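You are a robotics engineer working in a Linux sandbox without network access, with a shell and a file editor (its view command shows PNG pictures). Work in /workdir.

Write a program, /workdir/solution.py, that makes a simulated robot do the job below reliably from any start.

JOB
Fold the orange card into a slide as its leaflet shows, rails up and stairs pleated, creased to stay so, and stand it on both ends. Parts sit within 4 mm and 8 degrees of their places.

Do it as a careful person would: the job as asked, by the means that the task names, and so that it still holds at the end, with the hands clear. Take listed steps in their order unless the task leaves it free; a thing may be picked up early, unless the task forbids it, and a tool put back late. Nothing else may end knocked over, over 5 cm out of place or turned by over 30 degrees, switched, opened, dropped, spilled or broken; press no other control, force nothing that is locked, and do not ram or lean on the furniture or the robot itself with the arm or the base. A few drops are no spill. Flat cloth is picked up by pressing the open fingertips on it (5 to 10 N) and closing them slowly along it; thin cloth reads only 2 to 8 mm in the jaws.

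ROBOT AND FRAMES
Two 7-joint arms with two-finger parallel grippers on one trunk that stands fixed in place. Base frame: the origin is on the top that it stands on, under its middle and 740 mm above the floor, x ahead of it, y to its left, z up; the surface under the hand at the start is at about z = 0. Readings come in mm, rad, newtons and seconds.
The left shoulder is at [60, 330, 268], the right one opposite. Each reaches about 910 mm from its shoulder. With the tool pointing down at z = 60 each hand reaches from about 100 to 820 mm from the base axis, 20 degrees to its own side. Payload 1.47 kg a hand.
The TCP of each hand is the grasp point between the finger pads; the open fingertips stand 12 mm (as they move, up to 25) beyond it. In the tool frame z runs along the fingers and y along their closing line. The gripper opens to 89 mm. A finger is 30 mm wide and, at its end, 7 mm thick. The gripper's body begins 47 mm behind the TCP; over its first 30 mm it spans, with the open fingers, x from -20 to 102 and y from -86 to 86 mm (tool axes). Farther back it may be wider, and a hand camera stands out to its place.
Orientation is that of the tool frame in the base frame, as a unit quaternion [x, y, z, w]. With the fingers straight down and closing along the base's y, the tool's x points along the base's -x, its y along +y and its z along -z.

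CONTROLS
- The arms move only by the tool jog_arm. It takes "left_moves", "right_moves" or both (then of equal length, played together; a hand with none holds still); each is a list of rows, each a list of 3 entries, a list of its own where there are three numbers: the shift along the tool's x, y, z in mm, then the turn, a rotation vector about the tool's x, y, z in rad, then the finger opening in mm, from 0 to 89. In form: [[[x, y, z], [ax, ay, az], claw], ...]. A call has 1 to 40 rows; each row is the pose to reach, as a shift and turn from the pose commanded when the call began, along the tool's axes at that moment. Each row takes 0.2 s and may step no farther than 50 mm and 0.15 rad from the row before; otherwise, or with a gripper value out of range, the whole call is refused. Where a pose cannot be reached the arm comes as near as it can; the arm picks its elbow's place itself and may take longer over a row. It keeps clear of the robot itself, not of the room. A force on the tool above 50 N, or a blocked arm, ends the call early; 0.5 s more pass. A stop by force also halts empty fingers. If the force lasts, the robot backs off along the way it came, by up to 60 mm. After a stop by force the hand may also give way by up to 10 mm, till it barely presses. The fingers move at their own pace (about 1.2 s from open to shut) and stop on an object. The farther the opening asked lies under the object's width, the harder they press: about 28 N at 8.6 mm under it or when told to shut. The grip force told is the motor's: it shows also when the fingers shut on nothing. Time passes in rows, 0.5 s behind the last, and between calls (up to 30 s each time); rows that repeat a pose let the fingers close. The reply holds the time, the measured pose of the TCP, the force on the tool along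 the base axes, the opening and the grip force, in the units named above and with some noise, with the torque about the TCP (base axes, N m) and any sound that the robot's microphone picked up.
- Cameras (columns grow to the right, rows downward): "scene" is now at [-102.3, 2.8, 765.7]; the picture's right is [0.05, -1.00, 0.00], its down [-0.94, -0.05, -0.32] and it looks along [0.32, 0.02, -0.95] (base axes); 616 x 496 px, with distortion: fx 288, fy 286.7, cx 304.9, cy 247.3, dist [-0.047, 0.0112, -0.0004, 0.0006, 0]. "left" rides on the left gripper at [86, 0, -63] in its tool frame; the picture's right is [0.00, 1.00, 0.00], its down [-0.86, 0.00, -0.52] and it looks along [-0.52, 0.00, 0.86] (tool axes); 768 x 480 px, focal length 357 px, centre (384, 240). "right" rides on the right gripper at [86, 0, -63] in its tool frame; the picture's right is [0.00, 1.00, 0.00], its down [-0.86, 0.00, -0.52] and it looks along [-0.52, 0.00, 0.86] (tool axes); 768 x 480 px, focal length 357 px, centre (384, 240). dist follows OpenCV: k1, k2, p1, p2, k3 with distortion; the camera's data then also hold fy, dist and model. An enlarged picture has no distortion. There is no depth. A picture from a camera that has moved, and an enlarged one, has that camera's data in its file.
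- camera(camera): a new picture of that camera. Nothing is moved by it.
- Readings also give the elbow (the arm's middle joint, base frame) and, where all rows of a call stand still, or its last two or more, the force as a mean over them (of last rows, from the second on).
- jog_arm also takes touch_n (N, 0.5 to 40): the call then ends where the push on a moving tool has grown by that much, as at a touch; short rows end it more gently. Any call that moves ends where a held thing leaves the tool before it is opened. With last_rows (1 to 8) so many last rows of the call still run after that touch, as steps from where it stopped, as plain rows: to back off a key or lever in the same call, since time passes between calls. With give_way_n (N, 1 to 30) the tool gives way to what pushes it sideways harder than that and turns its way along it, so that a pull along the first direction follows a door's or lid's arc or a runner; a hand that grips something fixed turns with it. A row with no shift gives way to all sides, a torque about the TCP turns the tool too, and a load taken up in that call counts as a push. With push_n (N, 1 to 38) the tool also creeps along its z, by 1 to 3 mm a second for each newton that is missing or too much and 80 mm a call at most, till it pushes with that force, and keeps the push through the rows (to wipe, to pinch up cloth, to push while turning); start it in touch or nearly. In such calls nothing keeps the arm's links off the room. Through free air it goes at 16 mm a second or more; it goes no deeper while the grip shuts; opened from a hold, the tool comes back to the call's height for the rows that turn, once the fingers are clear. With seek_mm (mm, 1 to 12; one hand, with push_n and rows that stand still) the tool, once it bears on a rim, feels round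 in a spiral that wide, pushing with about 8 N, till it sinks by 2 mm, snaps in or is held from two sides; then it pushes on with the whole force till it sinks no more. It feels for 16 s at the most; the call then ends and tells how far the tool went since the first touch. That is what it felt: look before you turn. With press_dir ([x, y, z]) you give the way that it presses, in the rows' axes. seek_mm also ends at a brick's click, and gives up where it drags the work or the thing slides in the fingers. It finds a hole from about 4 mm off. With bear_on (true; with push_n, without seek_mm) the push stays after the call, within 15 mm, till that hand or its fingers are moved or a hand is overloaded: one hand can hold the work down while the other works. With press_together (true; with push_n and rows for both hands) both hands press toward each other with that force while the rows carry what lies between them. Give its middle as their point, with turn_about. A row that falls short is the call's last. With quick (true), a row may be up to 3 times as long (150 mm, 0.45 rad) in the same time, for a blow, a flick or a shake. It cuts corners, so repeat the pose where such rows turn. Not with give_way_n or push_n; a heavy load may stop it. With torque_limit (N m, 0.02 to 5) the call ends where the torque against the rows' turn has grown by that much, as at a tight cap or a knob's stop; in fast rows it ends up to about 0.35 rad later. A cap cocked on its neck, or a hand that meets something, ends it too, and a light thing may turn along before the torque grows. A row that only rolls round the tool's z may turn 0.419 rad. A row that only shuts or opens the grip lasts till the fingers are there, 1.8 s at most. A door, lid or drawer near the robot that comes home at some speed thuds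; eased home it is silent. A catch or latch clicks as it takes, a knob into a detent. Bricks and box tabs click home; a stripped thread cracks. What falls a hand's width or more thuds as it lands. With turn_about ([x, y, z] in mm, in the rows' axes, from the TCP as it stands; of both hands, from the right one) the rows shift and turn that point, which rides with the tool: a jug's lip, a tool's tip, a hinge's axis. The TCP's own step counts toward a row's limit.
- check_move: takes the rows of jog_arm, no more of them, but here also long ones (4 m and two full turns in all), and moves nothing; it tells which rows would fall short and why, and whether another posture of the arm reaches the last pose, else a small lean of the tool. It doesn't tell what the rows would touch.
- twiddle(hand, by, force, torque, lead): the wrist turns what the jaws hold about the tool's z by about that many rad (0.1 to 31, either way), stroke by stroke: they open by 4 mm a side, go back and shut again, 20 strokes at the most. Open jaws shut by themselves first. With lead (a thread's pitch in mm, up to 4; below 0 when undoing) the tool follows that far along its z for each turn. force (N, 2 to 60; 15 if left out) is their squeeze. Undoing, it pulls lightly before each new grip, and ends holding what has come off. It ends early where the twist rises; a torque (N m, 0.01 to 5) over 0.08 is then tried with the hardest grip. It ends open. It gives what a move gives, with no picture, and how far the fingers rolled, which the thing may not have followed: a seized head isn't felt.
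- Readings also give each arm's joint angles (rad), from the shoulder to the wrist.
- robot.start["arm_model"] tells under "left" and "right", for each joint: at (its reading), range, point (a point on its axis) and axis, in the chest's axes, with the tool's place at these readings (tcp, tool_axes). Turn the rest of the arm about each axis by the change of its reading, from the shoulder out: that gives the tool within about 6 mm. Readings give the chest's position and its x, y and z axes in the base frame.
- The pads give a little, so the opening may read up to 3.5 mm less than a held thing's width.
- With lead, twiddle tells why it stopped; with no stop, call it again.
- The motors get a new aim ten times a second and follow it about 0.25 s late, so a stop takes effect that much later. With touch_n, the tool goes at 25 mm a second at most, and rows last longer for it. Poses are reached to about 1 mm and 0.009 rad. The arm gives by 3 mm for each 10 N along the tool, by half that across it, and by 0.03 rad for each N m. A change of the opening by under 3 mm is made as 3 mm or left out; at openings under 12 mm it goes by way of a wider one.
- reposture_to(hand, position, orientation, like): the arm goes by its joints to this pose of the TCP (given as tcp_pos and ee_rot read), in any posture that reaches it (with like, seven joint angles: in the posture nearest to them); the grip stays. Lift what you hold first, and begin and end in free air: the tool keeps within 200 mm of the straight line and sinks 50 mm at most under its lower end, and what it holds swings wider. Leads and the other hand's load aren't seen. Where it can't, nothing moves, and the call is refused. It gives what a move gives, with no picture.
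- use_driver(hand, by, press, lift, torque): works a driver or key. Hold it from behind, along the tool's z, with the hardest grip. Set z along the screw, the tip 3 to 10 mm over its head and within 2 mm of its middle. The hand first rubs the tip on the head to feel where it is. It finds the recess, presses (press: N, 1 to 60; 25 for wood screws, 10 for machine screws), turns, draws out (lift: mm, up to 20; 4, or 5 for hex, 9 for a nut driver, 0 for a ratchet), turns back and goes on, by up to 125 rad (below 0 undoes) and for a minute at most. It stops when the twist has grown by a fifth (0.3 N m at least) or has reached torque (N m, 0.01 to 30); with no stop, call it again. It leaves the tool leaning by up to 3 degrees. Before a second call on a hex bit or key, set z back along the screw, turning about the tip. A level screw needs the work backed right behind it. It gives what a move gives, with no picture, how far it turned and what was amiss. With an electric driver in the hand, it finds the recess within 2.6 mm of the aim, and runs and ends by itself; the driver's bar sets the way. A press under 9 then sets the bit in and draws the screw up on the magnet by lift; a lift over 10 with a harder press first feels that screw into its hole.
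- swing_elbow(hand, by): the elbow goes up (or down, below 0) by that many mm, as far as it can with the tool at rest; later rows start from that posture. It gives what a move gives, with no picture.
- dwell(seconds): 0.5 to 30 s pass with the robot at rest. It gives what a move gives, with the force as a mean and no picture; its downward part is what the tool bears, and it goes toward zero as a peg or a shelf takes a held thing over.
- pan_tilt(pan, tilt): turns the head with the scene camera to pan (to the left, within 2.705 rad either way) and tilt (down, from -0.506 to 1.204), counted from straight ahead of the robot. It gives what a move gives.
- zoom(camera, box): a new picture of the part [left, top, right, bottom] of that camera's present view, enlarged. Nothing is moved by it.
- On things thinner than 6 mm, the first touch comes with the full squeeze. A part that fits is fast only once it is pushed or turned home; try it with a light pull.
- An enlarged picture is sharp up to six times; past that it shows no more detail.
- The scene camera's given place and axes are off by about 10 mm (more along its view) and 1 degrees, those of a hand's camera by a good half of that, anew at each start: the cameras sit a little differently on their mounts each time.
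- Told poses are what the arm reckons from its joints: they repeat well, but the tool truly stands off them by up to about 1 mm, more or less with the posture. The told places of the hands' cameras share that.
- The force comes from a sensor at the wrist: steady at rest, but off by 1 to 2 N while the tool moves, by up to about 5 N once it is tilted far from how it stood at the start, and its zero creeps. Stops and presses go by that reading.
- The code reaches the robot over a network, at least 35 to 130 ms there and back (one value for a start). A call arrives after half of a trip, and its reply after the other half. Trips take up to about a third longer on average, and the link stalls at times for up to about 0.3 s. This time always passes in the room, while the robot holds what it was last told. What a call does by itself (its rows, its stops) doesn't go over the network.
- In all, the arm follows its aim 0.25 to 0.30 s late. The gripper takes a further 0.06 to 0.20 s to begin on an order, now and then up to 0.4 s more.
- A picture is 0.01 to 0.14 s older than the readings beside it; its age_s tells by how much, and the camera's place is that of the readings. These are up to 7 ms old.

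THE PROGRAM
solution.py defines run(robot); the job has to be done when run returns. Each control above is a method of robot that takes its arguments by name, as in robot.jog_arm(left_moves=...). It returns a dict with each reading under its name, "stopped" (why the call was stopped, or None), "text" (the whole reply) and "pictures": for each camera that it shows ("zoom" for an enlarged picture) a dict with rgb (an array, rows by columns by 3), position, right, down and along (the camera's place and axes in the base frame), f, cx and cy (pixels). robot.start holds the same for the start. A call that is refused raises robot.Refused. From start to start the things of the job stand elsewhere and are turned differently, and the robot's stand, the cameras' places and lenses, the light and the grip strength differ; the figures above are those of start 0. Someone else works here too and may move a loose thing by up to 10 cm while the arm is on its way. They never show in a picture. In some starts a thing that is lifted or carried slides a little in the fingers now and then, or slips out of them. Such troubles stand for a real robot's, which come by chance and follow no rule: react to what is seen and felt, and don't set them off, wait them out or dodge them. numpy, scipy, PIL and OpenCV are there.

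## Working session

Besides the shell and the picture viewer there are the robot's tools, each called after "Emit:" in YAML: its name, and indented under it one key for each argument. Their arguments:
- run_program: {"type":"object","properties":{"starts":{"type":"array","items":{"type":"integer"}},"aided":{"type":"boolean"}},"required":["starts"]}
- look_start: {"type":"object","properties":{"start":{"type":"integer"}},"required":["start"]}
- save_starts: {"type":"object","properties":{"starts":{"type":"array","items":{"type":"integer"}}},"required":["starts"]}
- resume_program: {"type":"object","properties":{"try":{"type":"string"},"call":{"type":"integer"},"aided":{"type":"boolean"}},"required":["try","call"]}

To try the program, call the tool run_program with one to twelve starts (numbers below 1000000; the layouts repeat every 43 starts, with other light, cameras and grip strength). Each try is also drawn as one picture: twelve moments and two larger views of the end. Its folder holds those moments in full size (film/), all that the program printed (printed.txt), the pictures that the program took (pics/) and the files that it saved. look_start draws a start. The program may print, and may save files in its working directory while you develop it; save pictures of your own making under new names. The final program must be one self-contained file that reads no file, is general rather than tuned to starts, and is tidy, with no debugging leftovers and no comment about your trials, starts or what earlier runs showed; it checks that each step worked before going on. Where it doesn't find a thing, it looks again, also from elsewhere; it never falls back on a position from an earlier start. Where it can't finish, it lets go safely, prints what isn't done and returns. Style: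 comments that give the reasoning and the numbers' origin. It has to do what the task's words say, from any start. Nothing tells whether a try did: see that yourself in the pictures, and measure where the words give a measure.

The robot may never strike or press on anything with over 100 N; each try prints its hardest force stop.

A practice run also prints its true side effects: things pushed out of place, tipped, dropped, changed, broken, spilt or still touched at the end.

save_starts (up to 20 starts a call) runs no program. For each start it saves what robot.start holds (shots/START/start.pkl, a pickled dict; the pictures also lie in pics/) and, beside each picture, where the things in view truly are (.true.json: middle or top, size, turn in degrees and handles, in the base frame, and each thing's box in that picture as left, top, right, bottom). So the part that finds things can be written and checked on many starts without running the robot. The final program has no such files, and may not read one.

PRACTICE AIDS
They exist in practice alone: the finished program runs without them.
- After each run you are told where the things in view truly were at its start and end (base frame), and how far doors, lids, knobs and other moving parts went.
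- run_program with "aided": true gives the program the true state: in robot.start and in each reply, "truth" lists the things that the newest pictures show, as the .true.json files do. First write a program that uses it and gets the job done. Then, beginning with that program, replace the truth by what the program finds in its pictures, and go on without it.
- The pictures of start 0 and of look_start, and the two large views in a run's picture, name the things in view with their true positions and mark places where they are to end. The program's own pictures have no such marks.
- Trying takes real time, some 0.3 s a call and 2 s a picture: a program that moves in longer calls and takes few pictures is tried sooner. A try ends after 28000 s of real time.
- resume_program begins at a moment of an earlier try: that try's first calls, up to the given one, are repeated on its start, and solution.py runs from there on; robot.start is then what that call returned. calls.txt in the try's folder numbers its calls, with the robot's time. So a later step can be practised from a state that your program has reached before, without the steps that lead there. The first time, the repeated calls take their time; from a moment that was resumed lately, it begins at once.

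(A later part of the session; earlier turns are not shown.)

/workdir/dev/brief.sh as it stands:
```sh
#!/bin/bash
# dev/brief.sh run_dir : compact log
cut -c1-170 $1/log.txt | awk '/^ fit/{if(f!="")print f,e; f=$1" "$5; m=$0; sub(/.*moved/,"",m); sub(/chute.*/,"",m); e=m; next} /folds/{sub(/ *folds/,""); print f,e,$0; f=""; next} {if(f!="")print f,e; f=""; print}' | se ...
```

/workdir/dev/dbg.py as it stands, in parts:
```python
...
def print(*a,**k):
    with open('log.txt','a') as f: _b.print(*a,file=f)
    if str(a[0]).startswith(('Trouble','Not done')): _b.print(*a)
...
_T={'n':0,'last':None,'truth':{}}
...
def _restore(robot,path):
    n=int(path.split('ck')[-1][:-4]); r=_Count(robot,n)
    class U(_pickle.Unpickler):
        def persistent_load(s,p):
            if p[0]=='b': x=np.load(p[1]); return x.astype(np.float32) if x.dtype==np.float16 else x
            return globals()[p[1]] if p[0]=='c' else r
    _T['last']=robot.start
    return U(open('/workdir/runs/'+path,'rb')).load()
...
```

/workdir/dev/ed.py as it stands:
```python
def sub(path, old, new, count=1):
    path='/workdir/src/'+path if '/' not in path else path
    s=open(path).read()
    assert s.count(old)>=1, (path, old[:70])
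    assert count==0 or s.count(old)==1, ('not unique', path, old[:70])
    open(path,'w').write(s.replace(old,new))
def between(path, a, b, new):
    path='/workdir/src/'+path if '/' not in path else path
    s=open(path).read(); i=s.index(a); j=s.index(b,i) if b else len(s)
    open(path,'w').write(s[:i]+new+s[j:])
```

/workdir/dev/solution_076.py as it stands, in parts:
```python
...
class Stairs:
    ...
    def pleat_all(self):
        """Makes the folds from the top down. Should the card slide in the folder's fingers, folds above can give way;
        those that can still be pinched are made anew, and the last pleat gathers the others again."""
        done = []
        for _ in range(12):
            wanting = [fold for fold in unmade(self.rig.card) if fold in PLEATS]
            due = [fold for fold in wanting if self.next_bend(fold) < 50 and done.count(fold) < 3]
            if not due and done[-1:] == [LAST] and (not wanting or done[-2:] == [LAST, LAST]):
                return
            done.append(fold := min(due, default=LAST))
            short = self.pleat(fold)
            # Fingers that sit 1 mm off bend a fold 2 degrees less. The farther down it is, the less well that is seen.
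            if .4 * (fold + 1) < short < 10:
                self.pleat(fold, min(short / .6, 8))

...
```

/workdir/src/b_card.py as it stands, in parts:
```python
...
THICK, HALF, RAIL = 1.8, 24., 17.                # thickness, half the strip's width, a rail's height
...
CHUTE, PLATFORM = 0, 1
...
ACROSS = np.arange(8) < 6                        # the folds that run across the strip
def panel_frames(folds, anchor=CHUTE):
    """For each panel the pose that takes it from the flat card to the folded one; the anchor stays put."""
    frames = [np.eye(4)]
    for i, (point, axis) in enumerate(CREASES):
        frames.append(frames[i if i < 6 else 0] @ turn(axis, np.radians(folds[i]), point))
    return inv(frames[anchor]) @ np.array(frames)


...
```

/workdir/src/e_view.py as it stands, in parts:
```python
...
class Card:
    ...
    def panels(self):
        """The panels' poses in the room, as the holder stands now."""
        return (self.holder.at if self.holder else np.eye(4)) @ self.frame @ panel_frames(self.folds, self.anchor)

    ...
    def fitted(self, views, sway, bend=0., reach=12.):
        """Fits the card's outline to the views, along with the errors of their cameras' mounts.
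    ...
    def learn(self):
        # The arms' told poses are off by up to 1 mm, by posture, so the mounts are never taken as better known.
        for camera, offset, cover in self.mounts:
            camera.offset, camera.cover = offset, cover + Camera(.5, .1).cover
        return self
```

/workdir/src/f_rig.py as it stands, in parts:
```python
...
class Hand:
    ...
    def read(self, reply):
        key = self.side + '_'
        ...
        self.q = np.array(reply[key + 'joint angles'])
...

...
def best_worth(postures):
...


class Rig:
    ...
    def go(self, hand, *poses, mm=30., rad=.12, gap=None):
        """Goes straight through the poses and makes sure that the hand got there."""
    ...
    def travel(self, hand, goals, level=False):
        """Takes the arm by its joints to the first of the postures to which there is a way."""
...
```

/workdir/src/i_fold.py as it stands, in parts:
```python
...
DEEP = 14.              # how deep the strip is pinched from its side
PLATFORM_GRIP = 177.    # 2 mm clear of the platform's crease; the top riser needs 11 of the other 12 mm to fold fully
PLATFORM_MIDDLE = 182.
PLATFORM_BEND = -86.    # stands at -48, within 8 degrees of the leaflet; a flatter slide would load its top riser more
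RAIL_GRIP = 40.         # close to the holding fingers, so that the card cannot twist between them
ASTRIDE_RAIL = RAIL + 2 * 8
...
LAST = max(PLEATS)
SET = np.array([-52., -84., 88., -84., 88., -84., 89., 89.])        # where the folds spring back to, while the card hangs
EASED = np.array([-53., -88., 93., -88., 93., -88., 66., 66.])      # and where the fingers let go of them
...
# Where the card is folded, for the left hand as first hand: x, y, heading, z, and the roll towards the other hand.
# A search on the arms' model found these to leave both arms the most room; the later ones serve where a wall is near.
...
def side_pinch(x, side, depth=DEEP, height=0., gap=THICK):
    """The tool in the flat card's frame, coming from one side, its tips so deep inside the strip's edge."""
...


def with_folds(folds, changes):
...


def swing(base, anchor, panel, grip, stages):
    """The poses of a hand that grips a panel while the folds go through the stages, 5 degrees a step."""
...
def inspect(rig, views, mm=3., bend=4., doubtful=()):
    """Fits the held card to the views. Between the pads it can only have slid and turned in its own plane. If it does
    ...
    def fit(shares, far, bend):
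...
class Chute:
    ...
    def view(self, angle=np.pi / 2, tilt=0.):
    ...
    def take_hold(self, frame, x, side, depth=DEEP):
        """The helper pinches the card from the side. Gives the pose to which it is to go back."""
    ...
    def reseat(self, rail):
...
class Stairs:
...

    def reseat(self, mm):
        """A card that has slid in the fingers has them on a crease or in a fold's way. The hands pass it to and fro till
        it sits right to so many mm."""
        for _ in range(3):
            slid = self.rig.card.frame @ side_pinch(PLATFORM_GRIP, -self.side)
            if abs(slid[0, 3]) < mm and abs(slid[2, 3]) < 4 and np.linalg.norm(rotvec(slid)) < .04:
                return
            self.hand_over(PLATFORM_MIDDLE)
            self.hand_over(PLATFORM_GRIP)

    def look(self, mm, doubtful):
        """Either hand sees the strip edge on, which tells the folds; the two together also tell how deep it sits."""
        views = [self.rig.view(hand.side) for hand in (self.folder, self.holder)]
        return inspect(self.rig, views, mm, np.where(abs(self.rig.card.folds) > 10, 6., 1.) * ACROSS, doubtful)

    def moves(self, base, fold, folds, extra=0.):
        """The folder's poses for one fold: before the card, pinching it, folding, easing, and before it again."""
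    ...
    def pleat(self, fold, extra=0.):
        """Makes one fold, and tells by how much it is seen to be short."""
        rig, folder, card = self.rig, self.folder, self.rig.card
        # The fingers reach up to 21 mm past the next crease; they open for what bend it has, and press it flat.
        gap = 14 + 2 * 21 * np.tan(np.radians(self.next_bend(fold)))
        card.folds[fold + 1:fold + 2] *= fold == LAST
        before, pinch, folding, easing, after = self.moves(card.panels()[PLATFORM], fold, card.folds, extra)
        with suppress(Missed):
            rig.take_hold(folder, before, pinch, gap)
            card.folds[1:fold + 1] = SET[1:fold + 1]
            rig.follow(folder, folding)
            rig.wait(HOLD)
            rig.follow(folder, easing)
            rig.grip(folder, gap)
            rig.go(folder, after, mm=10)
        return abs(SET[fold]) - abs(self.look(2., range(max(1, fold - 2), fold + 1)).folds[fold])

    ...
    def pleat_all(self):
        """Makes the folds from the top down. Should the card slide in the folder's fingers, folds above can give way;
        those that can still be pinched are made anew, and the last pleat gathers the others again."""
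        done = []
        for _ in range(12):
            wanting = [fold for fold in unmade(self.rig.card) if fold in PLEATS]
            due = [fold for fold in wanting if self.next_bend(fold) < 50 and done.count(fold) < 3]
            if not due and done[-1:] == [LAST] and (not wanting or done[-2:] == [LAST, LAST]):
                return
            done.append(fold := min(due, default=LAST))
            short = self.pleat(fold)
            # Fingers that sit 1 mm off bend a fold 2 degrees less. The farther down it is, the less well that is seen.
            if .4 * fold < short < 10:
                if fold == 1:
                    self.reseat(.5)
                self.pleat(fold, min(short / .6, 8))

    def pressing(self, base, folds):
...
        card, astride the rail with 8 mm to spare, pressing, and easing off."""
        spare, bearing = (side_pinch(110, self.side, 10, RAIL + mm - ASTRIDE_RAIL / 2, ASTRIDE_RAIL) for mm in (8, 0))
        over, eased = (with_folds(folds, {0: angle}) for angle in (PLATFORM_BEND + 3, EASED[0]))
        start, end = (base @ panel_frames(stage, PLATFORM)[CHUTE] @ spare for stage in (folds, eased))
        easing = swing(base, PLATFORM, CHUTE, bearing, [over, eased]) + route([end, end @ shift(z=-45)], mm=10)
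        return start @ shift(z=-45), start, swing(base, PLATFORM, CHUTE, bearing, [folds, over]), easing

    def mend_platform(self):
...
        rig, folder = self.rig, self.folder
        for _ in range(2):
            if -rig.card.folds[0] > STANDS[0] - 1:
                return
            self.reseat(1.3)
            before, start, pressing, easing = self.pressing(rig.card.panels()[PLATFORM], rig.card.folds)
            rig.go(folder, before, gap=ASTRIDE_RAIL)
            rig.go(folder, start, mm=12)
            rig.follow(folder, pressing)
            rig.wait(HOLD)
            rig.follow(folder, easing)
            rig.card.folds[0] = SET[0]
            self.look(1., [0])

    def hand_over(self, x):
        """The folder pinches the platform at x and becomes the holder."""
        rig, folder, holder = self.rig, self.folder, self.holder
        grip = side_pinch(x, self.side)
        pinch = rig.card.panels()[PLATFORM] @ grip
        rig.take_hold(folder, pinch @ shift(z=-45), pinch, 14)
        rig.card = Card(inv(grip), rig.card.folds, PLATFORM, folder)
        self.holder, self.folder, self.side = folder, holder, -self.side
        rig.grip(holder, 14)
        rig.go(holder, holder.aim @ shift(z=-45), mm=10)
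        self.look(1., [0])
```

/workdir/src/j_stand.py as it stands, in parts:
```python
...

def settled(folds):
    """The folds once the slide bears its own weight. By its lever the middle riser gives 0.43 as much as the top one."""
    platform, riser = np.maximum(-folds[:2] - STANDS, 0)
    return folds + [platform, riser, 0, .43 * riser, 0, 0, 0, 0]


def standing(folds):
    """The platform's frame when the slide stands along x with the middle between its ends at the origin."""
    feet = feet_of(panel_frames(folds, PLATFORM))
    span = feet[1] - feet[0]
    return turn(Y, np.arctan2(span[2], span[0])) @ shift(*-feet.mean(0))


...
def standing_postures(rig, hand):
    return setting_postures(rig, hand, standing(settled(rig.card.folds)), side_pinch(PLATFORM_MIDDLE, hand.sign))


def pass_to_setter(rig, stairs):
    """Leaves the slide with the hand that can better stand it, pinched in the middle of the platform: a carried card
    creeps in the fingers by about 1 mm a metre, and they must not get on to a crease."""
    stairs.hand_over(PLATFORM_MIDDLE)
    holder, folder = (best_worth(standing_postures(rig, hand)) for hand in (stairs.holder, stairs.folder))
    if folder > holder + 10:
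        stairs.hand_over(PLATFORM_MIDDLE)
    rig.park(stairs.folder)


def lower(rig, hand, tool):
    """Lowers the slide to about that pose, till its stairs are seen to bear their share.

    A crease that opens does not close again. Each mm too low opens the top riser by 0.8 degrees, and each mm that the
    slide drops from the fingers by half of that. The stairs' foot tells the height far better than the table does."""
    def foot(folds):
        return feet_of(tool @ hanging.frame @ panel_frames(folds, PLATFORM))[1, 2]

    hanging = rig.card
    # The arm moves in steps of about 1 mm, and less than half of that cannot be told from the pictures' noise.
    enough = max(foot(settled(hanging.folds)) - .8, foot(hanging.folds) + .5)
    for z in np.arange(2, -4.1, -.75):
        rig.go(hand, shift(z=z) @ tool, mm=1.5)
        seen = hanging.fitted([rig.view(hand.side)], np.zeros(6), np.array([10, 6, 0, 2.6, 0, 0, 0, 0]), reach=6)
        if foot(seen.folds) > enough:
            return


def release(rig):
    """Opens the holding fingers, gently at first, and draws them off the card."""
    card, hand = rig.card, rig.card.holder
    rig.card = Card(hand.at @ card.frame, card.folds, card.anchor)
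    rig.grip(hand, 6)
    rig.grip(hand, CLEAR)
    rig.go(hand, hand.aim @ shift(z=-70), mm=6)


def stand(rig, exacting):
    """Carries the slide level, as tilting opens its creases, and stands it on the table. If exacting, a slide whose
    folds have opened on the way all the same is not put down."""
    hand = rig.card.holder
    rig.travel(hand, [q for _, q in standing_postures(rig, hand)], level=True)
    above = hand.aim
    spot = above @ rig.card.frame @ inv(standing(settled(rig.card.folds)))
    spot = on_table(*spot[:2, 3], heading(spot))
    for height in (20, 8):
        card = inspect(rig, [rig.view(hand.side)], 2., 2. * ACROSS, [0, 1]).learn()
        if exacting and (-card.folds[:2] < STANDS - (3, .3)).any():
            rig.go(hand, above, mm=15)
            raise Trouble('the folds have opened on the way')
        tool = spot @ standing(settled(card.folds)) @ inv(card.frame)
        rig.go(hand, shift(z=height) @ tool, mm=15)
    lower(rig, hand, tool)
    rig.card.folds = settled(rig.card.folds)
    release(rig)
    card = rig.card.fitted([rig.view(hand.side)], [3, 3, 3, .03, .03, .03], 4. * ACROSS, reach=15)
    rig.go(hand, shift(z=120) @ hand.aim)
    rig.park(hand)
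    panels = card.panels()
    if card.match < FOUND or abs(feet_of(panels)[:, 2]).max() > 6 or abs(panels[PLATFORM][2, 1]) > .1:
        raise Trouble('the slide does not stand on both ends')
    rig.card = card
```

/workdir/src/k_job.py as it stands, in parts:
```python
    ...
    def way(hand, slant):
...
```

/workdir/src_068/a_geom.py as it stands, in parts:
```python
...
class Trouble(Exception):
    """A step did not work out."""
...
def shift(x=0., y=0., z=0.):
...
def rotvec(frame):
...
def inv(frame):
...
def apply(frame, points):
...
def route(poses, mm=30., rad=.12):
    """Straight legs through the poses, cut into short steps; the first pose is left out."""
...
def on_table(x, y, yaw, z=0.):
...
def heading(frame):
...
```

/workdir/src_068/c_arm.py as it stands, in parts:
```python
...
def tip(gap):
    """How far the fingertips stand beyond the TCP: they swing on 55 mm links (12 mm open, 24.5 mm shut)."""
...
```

```bash
cd /workdir && cat > /tmp/e3.py <<'E'
exec(open('/workdir/dev/ed.py').read())
f='src/i_fold.py'
between(f,"    def reseat(self, mm):","    def look(self, mm, doubtful):",'''    def reseat(self, mm):
        """A card that has slid in the fingers has them on a crease or in a fold's way. The hands pass it to and fro till
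        it sits right to so many mm. The arms' poses are off by the same amount each time, so a miss is allowed for."""
        aim = PLATFORM_GRIP
        for attempt in range(3):
            slid = self.rig.card.frame @ side_pinch(PLATFORM_GRIP, -self.side)
            if abs(slid[0, 3]) < mm and abs(slid[2, 3]) < 4 and np.linalg.norm(rotvec(slid)) < .04:
                return
            aim += np.clip(slid[0, 3], -1.5, 1.5) if attempt else 0
            self.hand_over(PLATFORM_MIDDLE)
            self.hand_over(aim)

''')
sub(f,"np.where(abs(self.rig.card.folds) > 10, 6., 1.) * ACROSS","np.where(abs(self.rig.card.folds) > 4, 6., 1.) * ACROSS")
sub(f,"""        card.folds[fold + 1:fold + 2] *= fold == LAST
        before, pinch, folding, easing, after = self.moves(card.panels()[PLATFORM], fold, card.folds, extra)
""","""        flattened = with_folds(card.folds, {fold + 1: 0} if fold < LAST else {})
        before, pinch, folding, easing, after = self.moves(card.panels()[PLATFORM], fold, flattened, extra)
""")
sub(f,"""            card.folds[1:fold + 1] = SET[1:fold + 1]
""","""            card.folds = (card.folds + flattened) / 2
            card.folds[1:fold + 1] = SET[1:fold + 1]
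""")
sub(f,"            if .4 * fold < short < 10:","            if .4 * (fold + 1) < short < 10:")
sub(f,"if -rig.card.folds[0] > STANDS[0] - 1:","if -rig.card.folds[0] > STANDS[0]:")
sub(f,'''        """The platform's fold opens if the fingers have sat on its crease or the card has been tipped or has fallen."""''',
'''        """The platform's fold opens where the strip's end has swung against the chute, or a finger has sat on its crease."""''')
sub(f,'''    def hand_over(self, x):
        """The folder pinches the platform at x and becomes the holder."""
        rig, folder, holder = self.rig, self.folder, self.holder
        grip = side_pinch(x, self.side)
''','''    def hand_over(self, x, depth=DEEP):
        """The folder pinches the platform at x, as deep as the other fingers allow, and becomes the holder."""
        rig, folder, holder = self.rig, self.folder, self.holder
        tips = apply(inv(rig.card.frame), np.outer([-15, 15], X) + tip(THICK) * Z)
        grip = side_pinch(x, self.side, min(depth, HALF - (self.side * tips[:, 1]).max() - 4))
''')
sub(f,"rig.go(holder, holder.aim @ shift(z=-45), mm=10)","rig.go(holder, holder.aim @ shift(z=-55), mm=10)")
sub(f,"rig.take_hold(folder, pinch @ shift(z=-45), pinch, 14)","rig.take_hold(folder, pinch @ shift(z=-55), pinch, 14)")
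f='src/j_stand.py'
sub(f,"""FEET = ""","""BEARING = 29.           # fingers that reach so far under the platform still bear it level once they open
FEET = """)
sub(f,"side_pinch(PLATFORM_MIDDLE, hand.sign))\n","side_pinch(PLATFORM_MIDDLE, hand.sign, BEARING))\n")
sub(f,"""    stairs.hand_over(PLATFORM_MIDDLE)
    holder, folder = (best_worth(standing_postures(rig, hand)) for hand in (stairs.holder, stairs.folder))
    if folder > holder + 10:
        stairs.hand_over(PLATFORM_MIDDLE)
""","""    holder, folder = (best_worth(standing_postures(rig, hand)) for hand in (stairs.holder, stairs.folder))
    if holder > folder + 10:
        stairs.hand_over(PLATFORM_MIDDLE)
    stairs.hand_over(PLATFORM_MIDDLE, BEARING)
""")
E
python3 /tmp/e3.py
cat > dev/r5.py <<'E'
@_guard
def run(robot):
    stairs=_restore(robot,_CK)[0]; rig=stairs.rig; _T['rig']=rig
    global lower
    if _HIGH is not None:
        def lower(rig,hand,tool):
            rig.go(hand, shift(z=_HIGH) @ tool, mm=1.5); rig.card.fitted([rig.view(hand.side)], np.zeros(6), np.array([10, 6, 0, 2.6, 0, 0, 0, 0]), reach=6)
    stairs.mend_platform(); pass_to_setter(rig,stairs); stand(rig,True); print('END',rig.card.folds)
_CK='077_start90/ck432.pkl'
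_HIGH=3.
E
dev/mk2.sh dev/dbg.py dev/r5.py; sed -n 428,436p runs/077_start90/calls.txt
```

```text
built 2016
428 971.7 s jog_arm
429 973.2 s jog_arm
430 975.0 s jog_arm
431 975.2 s camera
432 975.4 s camera
433 978.9 s jog_arm
434 980.5 s jog_arm
435 982.2 s jog_arm
436 983.5 s jog_arm
```

Emit:
resume_program:
  try: "077_start90"
  call: 432
  aided: true

```text
start 90: the program ran to its end; ended at 1057 s after 40 calls; force stops 0; side effects: none; picture: runs/078_start90/film.png
truly, at the start (base frame, mm): orange card slide middle [221.0, 336.0, 1.0], turned 11.0 degrees; slide leaflet middle [274.0, -44.0, 133.0], turned -133.0 degrees; orange card slide far rail middle [216.0, 368.0, 1.0], turned to 0.0 degrees (shut 92.0, open 0.0)
truly, at the end (base frame, mm): orange card slide middle [390.0, 353.0, 47.0], turned 46.0 degrees; orange card slide platform middle [449.0, 416.0, 89.0], turned to -47.8 degrees (shut -42.0, open 0.0); orange card slide top riser middle [463.0, 431.0, 70.0], turned to -81.7 degrees (shut -94.0, open 0.0); orange card slide upper tread middle [473.0, 441.0, 56.0], turned to 90.0 degrees (shut 94.0, open 0.0); orange card slide middle riser middle [483.0, 451.0, 41.0], turned to -82.4 degrees (shut -94.0, open 0.0); orange card slide lower tread middle [493.0, 462.0, 27.0], turned to 88.2 degrees (shut 94.0, open 0.0); orange card slide far rail middle [369.0, 368.0, 55.0], turned to 83.4 degrees (shut 92.0, open 0.0); orange card slide bottom riser middle [504.0, 474.0, 14.0], turned to -83.4 degrees (shut -94.0, open 0.0); orange card slide near rail middle [404.0, 334.0, 55.0], turned to 88.5 degrees (shut 92.0, open 0.0)
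truly, parts that move: orange card slide far rail turns from 92 (shut) to 0 (open) degrees: 0 at the start, 0 to 146.2 on the way, 83.4 at the end; orange card slide middle riser turns from -94 (shut) to 0 (open) degrees: -0 at the start, -140 to 0.5 on the way, -82.4 at the end; orange card slide lower tread turns from 94 (shut) to 0 (open) degrees: -0 at the start, -38.6 to 149.5 on the way, 88.2 at the end; orange card slide upper tread turns from 94 (shut) to 0 (open) degrees: -0 at the start, -3.9 to 153.3 on the way, 90 at the end; orange card slide bottom riser turns from -94 (shut) to 0 (open) degrees: -0 at the start, -140 to 1.5 on the way, -83.4 at the end; orange card slide top riser turns from -94 (shut) to 0 (open) degrees: -0 at the start, -140 to -0 on the way, -81.7 at the end; orange card slide platform turns from -42 (shut) to 0 (open) degrees: -0 at the start, -85.8 to 0.2 on the way, -47.8 at the end; orange card slide near rail turns from 92 (shut) to 0 (open) degrees: 0 at the start, 0 to 148.3 on the way, 88.5 at the end
```

```bash
cd /workdir && cat > dev/b.sh <<'E'
#!/bin/bash
# dev/b.sh run_dir [from-word] : very compact log
dev/brief.sh $1 | awk -v w="${2:-.}" '$0~w{n=1} n' | sed 's/, None//g; s/np.int64//g; s/np.float64//g' | awk '/^fit.*true/{sub(/ [^ ]+ [^ ]+\] true/,"] true"); sub(/, [^ ]+ [^ ]+\]$/,"]")} {if($0~/^fit/){c++; if(c>9){last=$0; next}} else {if(last!="")print "...",last; last=""; c=0}; print}' | cut -c1-150
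E
chmod +x dev/b.sh; dev/b.sh runs/078_start90
```

```text
> mend_platform [] t975 call 432
fit1 0.98 [ 0.2 -0. -0.8] [-0. -0.3 -0.1] [-54.2 -85.6 89.8 -84.3 88.2 -82.9] true [-53.8, -86.3, 90.3, -84.5, 88.3, -83.5]
> hand_over [182.0, 29.0] t1000 call 439
fit2 0.96 [-0.3 0.3 -1.3] [-0. -0.3 -0.1] [-53.2 -85.6 88.9 -83.7 88. -83.4] true [-53.7, -86.3, 90.3, -84.5, 88.3, -83.5]
> stand [True] t1032 call 455
fit3 0.88 [ 1.2 2.4 -0. ] [ 0.3 -0. -0.6] [-53.3 -84.8 89.1 -83.5 87.4 -83.4] true [-53.1, -85.5, 90.1, -84.2, 88.2, -83.4]
fit4 0.98 [0.1 0.6 0.1] [ 0.1 0.1 -0.2] [-53.2 -85.1 89.3 -83.5 87.5 -83.3] true [-53.0, -85.5, 90.1, -84.2, 88.2, -83.4]
fit5 0.98 [0. 0. 0.] [0. 0. 0.] [-49.7 -84.9 89.3 -83.7 87.5 -83.3] true [-49.3, -85.5, 90.1, -84.2, 88.2, -83.4]
fit6 0.99 [-4.8 -0.5 -3.6] [-0. 0.7 0.1] [-47.9 -81.6 90.2 -82.6 87.8 -83.2] true [-47.8, -81.7, 90.0, -82.4, 88.2, -83.4]
END [-47.9 -81.6 90.2 -82.6 87.8 -83.2 86.4 86.2]
```

```bash
cd /workdir && cat > /tmp/e4.py <<'E'
exec(open('/workdir/dev/ed.py').read())
f='src/i_fold.py'
between(f,"    def pressing(self, base, folds):","    def mend_platform(self):",'''    def pressing(self, base, folds):
        """The folder's poses for closing the platform's fold again, with its upper finger on a rail's edge: before the
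        card, astride the rail with 8 mm to spare, pressing, and easing off. The finger drags the rail along, so it
        moves 1 mm inward while it bears, and never outward."""
        spare, touching, bearing = (side_pinch(110, self.side, depth, RAIL + mm - ASTRIDE_RAIL / 2, ASTRIDE_RAIL)
                                    for depth, mm in ((10, 8), (10, 0), (11, 0)))
        over, eased = (with_folds(folds, {0: angle}) for angle in (PLATFORM_BEND + 3, EASED[0]))
        start, end = (base @ panel_frames(stage, PLATFORM)[CHUTE] for stage in (folds, eased))
        off = end @ shift(z=8) @ bearing
        return (start @ spare @ shift(z=-45), start @ spare, [start @ touching] + swing(base, PLATFORM, CHUTE, bearing, [folds, over]),
                swing(base, PLATFORM, CHUTE, bearing, [over, eased]) + [off] * 3 + route([off, off @ shift(z=-45)], mm=10))

''')
sub(f,"if -rig.card.folds[0] > STANDS[0]:","if rig.card.folds[0] < PLATFORM_STANDS:")
sub(f,"""STANDS = np.array([47.8, 83.3])     # so far platform and top riser stay folded under the standing slide's weight
""","")
sub(f,"""PLATFORM_BEND = -86.    # stands at -48, within 8 degrees of the leaflet; a flatter slide would load its top riser more
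""","""# The platform is bent so far that it stands 6 degrees past the leaflet's angle: a flatter slide loads its top riser more.
PLATFORM_BEND, PLATFORM_STANDS = -86., -47.8
""")
f='src/j_stand.py'
between(f,"def settled(folds):","def standing(folds):",'''def settled(folds, fresh=None):
    """The folds once the slide bears its own weight. The top riser then gives 3.2 degrees from where it hung when it
    was freshly pleated, and by its lever the middle riser 0.43 times as much. What has opened already stays open."""
    platform = max(PLATFORM_STANDS - folds[0], 0)
    riser = max((folds if fresh is None else fresh)[1] + 3.2 - folds[1], 0)
    return folds + [platform, riser, 0, .43 * riser, 0, 0, 0, 0]


''')
sub(f,"def lower(rig, hand, tool):","def lower(rig, hand, tool, folds):")
sub(f,'''Lowers the slide to about that pose, till its stairs are seen to bear their share.''','''Lowers the slide to about that pose, till its stairs are seen to have given to those folds.''')
sub(f,"slide drops from the fingers by half of that.","slide drops from the fingers by 0.3.")
sub(f,"max(foot(settled(hanging.folds)) - .8,","max(foot(folds) - .8,")
between(f,"def stand(rig, exacting):","    release(rig)\n    card = rig.card.fitted",'''def stand(rig, exacting):
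    """Carries the slide level, as tilting opens its creases, and stands it on the table. If exacting, a slide whose
    folds have opened on the way all the same is not put down."""
    def look():
        return inspect(rig, [rig.view(hand.side)], 2., 2. * ACROSS, [0, 1]).learn()

    hand = rig.card.holder
    fresh = look().folds
    rig.travel(hand, [q for _, q in standing_postures(rig, hand)], level=True)
    above = hand.aim
    spot = above @ rig.card.frame @ inv(standing(settled(fresh)))
    spot = on_table(*spot[:2, 3], heading(spot))
    for height in (20, 8):
        card = look()
        if exacting and (card.folds[:2] > settled(fresh)[:2] + (3, 0)).any():
            rig.go(hand, above, mm=15)
            raise Trouble('the folds have opened on the way')
        folds = settled(card.folds, fresh)
        tool = spot @ standing(folds) @ inv(card.frame)
        rig.go(hand, shift(z=height) @ tool, mm=15)
    lower(rig, hand, tool, folds)
    rig.card.folds = folds
''')
E
python3 /tmp/e4.py; sed -i 's/^_HIGH=.*/_HIGH=None/' dev/r5.py; dev/mk2.sh dev/dbg.py dev/r5.py
```

```text
built 2026
```

Emit:
resume_program:
  try: "077_start90"
  call: 432
  aided: true

```text
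start 90: the program ran to its end; ended at 1062 s after 46 calls; force stops 0; side effects: none; picture: runs/079_start90/film.png
truly, at the start (base frame, mm): orange card slide middle [221.0, 336.0, 1.0], turned 11.0 degrees; slide leaflet middle [274.0, -44.0, 133.0], turned -133.0 degrees; orange card slide far rail middle [216.0, 368.0, 1.0], turned to 0.0 degrees (shut 92.0, open 0.0)
truly, at the end (base frame, mm): orange card slide middle [308.0, 419.0, 48.0], turned 22.0 degrees; orange card slide platform middle [388.0, 452.0, 90.0], turned to -47.7 degrees (shut -42.0, open 0.0); orange card slide top riser middle [407.0, 460.0, 71.0], turned to -82.6 degrees (shut -94.0, open 0.0); orange card slide upper tread middle [419.0, 465.0, 56.0], turned to 90.0 degrees (shut 94.0, open 0.0); orange card slide middle riser middle [432.0, 471.0, 41.0], turned to -82.9 degrees (shut -94.0, open 0.0); orange card slide lower tread middle [446.0, 476.0, 28.0], turned to 88.2 degrees (shut 94.0, open 0.0); orange card slide bottom riser middle [461.0, 482.0, 14.0], turned to -83.4 degrees (shut -94.0, open 0.0); orange card slide far rail middle [295.0, 441.0, 55.0], turned to 84.2 degrees (shut 92.0, open 0.0); orange card slide near rail middle [314.0, 395.0, 55.0], turned to 88.5 degrees (shut 92.0, open 0.0)
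truly, parts that move: orange card slide far rail turns from 92 (shut) to 0 (open) degrees: 0 at the start, 0 to 87 on the way, 84.2 at the end; orange card slide platform turns from -42 (shut) to 0 (open) degrees: -46.6 at the start, -81 to -46.6 on the way, -47.7 at the end; orange card slide top riser turns from -94 (shut) to 0 (open) degrees: -86.4 at the start, -86.4 to -82.6 on the way, -82.6 at the end; orange card slide upper tread turns from 94 (shut) to 0 (open) degrees: 90.3 at the start, 90 to 90.3 on the way, 90 at the end; orange card slide middle riser turns from -94 (shut) to 0 (open) degrees: -84.6 at the start, -84.6 to -82.9 on the way, -82.9 at the end; orange card slide bottom riser turns from -94 (shut) to 0 (open) degrees: -83.5 at the start, -83.5 to -83.4 on the way, -83.4 at the end; orange card slide lower tread turns from 94 (shut) to 0 (open) degrees: 88.3 at the start, 88.2 to 88.3 on the way, 88.2 at the end; orange card slide near rail turns from 92 (shut) to 0 (open) degrees: 88.5 at the start, 88.5 to 88.5 on the way, 88.5 at the end
```

```bash
cd /workdir && dev/brief.sh runs/079_start90 | sed 's/, None//g' | cut -c1-160
```

```text
> mend_platform [] t975 call 432
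fit1 0.98 [ 0.2 -0. -0.7] [-0.1 -0.3 -0.1] [-54.2 -85.6 89.8 -84.4 88.3 -83. 86.4 86.2] true [-53.8, -86.3, 90.3, -84.5, 88.3, -83.5, 84.2, 88.5]
> hand_over [182.0, 29.0] t1001 call 439
fit2 0.96 [-0.1 0.4 -1. ] [-0. -0.2 -0.1] [-53.4 -85.4 88.8 -83.7 88. -83.4 86.4 86.2] true [-53.8, -86.3, 90.3, -84.5, 88.3, -83.5, 84.2, 88.5]
> stand [True] t1033 call 455
fit3 0.99 [ 0.1 1.9 -0.1] [ 0.3 -0. -0.6] [-53.9 -85.6 89.1 -83.7 87.7 -83.2 86.4 86.2] true [-53.8, -86.3, 90.3, -84.5, 88.3, -83.5, 84.2, 88.5]
fit4 0.96 [0.9 0.5 0. ] [0.1 0. 0. ] [-53.2 -85.1 89.3 -83.5 87.5 -83.2 86.4 86.2] true [-52.8, -85.5, 90.0, -84.3, 88.2, -83.5, 84.2, 88.5]
fit5 0.96 [ 0.2 0. -0.1] [-0. -0.1 0.1] [-53.1 -85.2 89.6 -83.7 87.4 -83.3 86.4 86.2] true [-52.8, -85.5, 90.0, -84.2, 88.2, -83.5, 84.2, 88.5]
fit6 0.98 [0. 0. 0.] [0. 0. 0.] [-48.7 -84. 89.6 -83.5 87.4 -83.3 86.4 86.2] true [-48.6, -84.4, 90.0, -83.8, 88.2, -83.4, 84.2, 88.5]
fit7 0.98 [0. 0. 0.] [0. 0. 0.] [-48.3 -83.2 89.6 -83.1 87.4 -83.3 86.4 86.2] true [-48.1, -83.5, 90.0, -83.5, 88.2, -83.4, 84.2, 88.5]
fit8 0.98 [0. 0. 0.] [0. 0. 0.] [-48.3 -83.3 89.6 -83.1 87.4 -83.3 86.4 86.2] true [-48.1, -83.5, 90.0, -83.5, 88.2, -83.4, 84.2, 88.5]
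fit9 0.98 [0. 0. 0.] [0. 0. 0.] [-47.8 -82.3 89.6 -82.8 87.4 -83.3 86.4 86.2] true [-47.7, -82.7, 90.0, -83.0, 88.2, -83.4, 84.2, 88.5]
fit10 0.96 [ 0.1 -0.1 1.6] [ 0.1 0.6 -0. ] [-48.3 -82. 89.7 -82.3 87.8 -83.9 86.4 86.2] true [-47.7, -82.6, 90.0, -82.9, 88.2, -83.4, 84.2, 88.5]
END [-48.3 -82. 89.7 -82.3 87.8 -83.9 86.4 86.2]
```

```bash
cd /workdir && wc -l src/* && cat dev/mk2.sh && cat dev/b.sh
```

```text
  112 src/a_geom.py
   51 src/b_card.py
  114 src/c_arm.py
  106 src/d_room.py
  222 src/e_view.py
  256 src/f_rig.py
  212 src/g_plan.py
  211 src/h_fetch.py
  371 src/i_fold.py
  133 src/j_stand.py
   99 src/k_job.py
 1887 total
#!/bin/bash
cd /workdir; cat src/[a-z]_*.py "$@" > solution.py; python3 -m py_compile solution.py && echo built $(wc -l < solution.py)
#!/bin/bash
# dev/b.sh run_dir [from-word] : very compact log
dev/brief.sh $1 | awk -v w="${2:-.}" '$0~w{n=1} n' | sed 's/, None//g; s/np.int64//g; s/np.float64//g' | awk '/^fit.*true/{sub(/ [^ ]+ [^ ]+\] true/,"] true"); sub(/, [^ ]+ [^ ]+\]$/,"]")} {if($0~/^fit/){c++; if(c>9){last=$0; next}} else {if(last!="")print "...",last; last=""; c=0}; print}' | cut -c1-150
```

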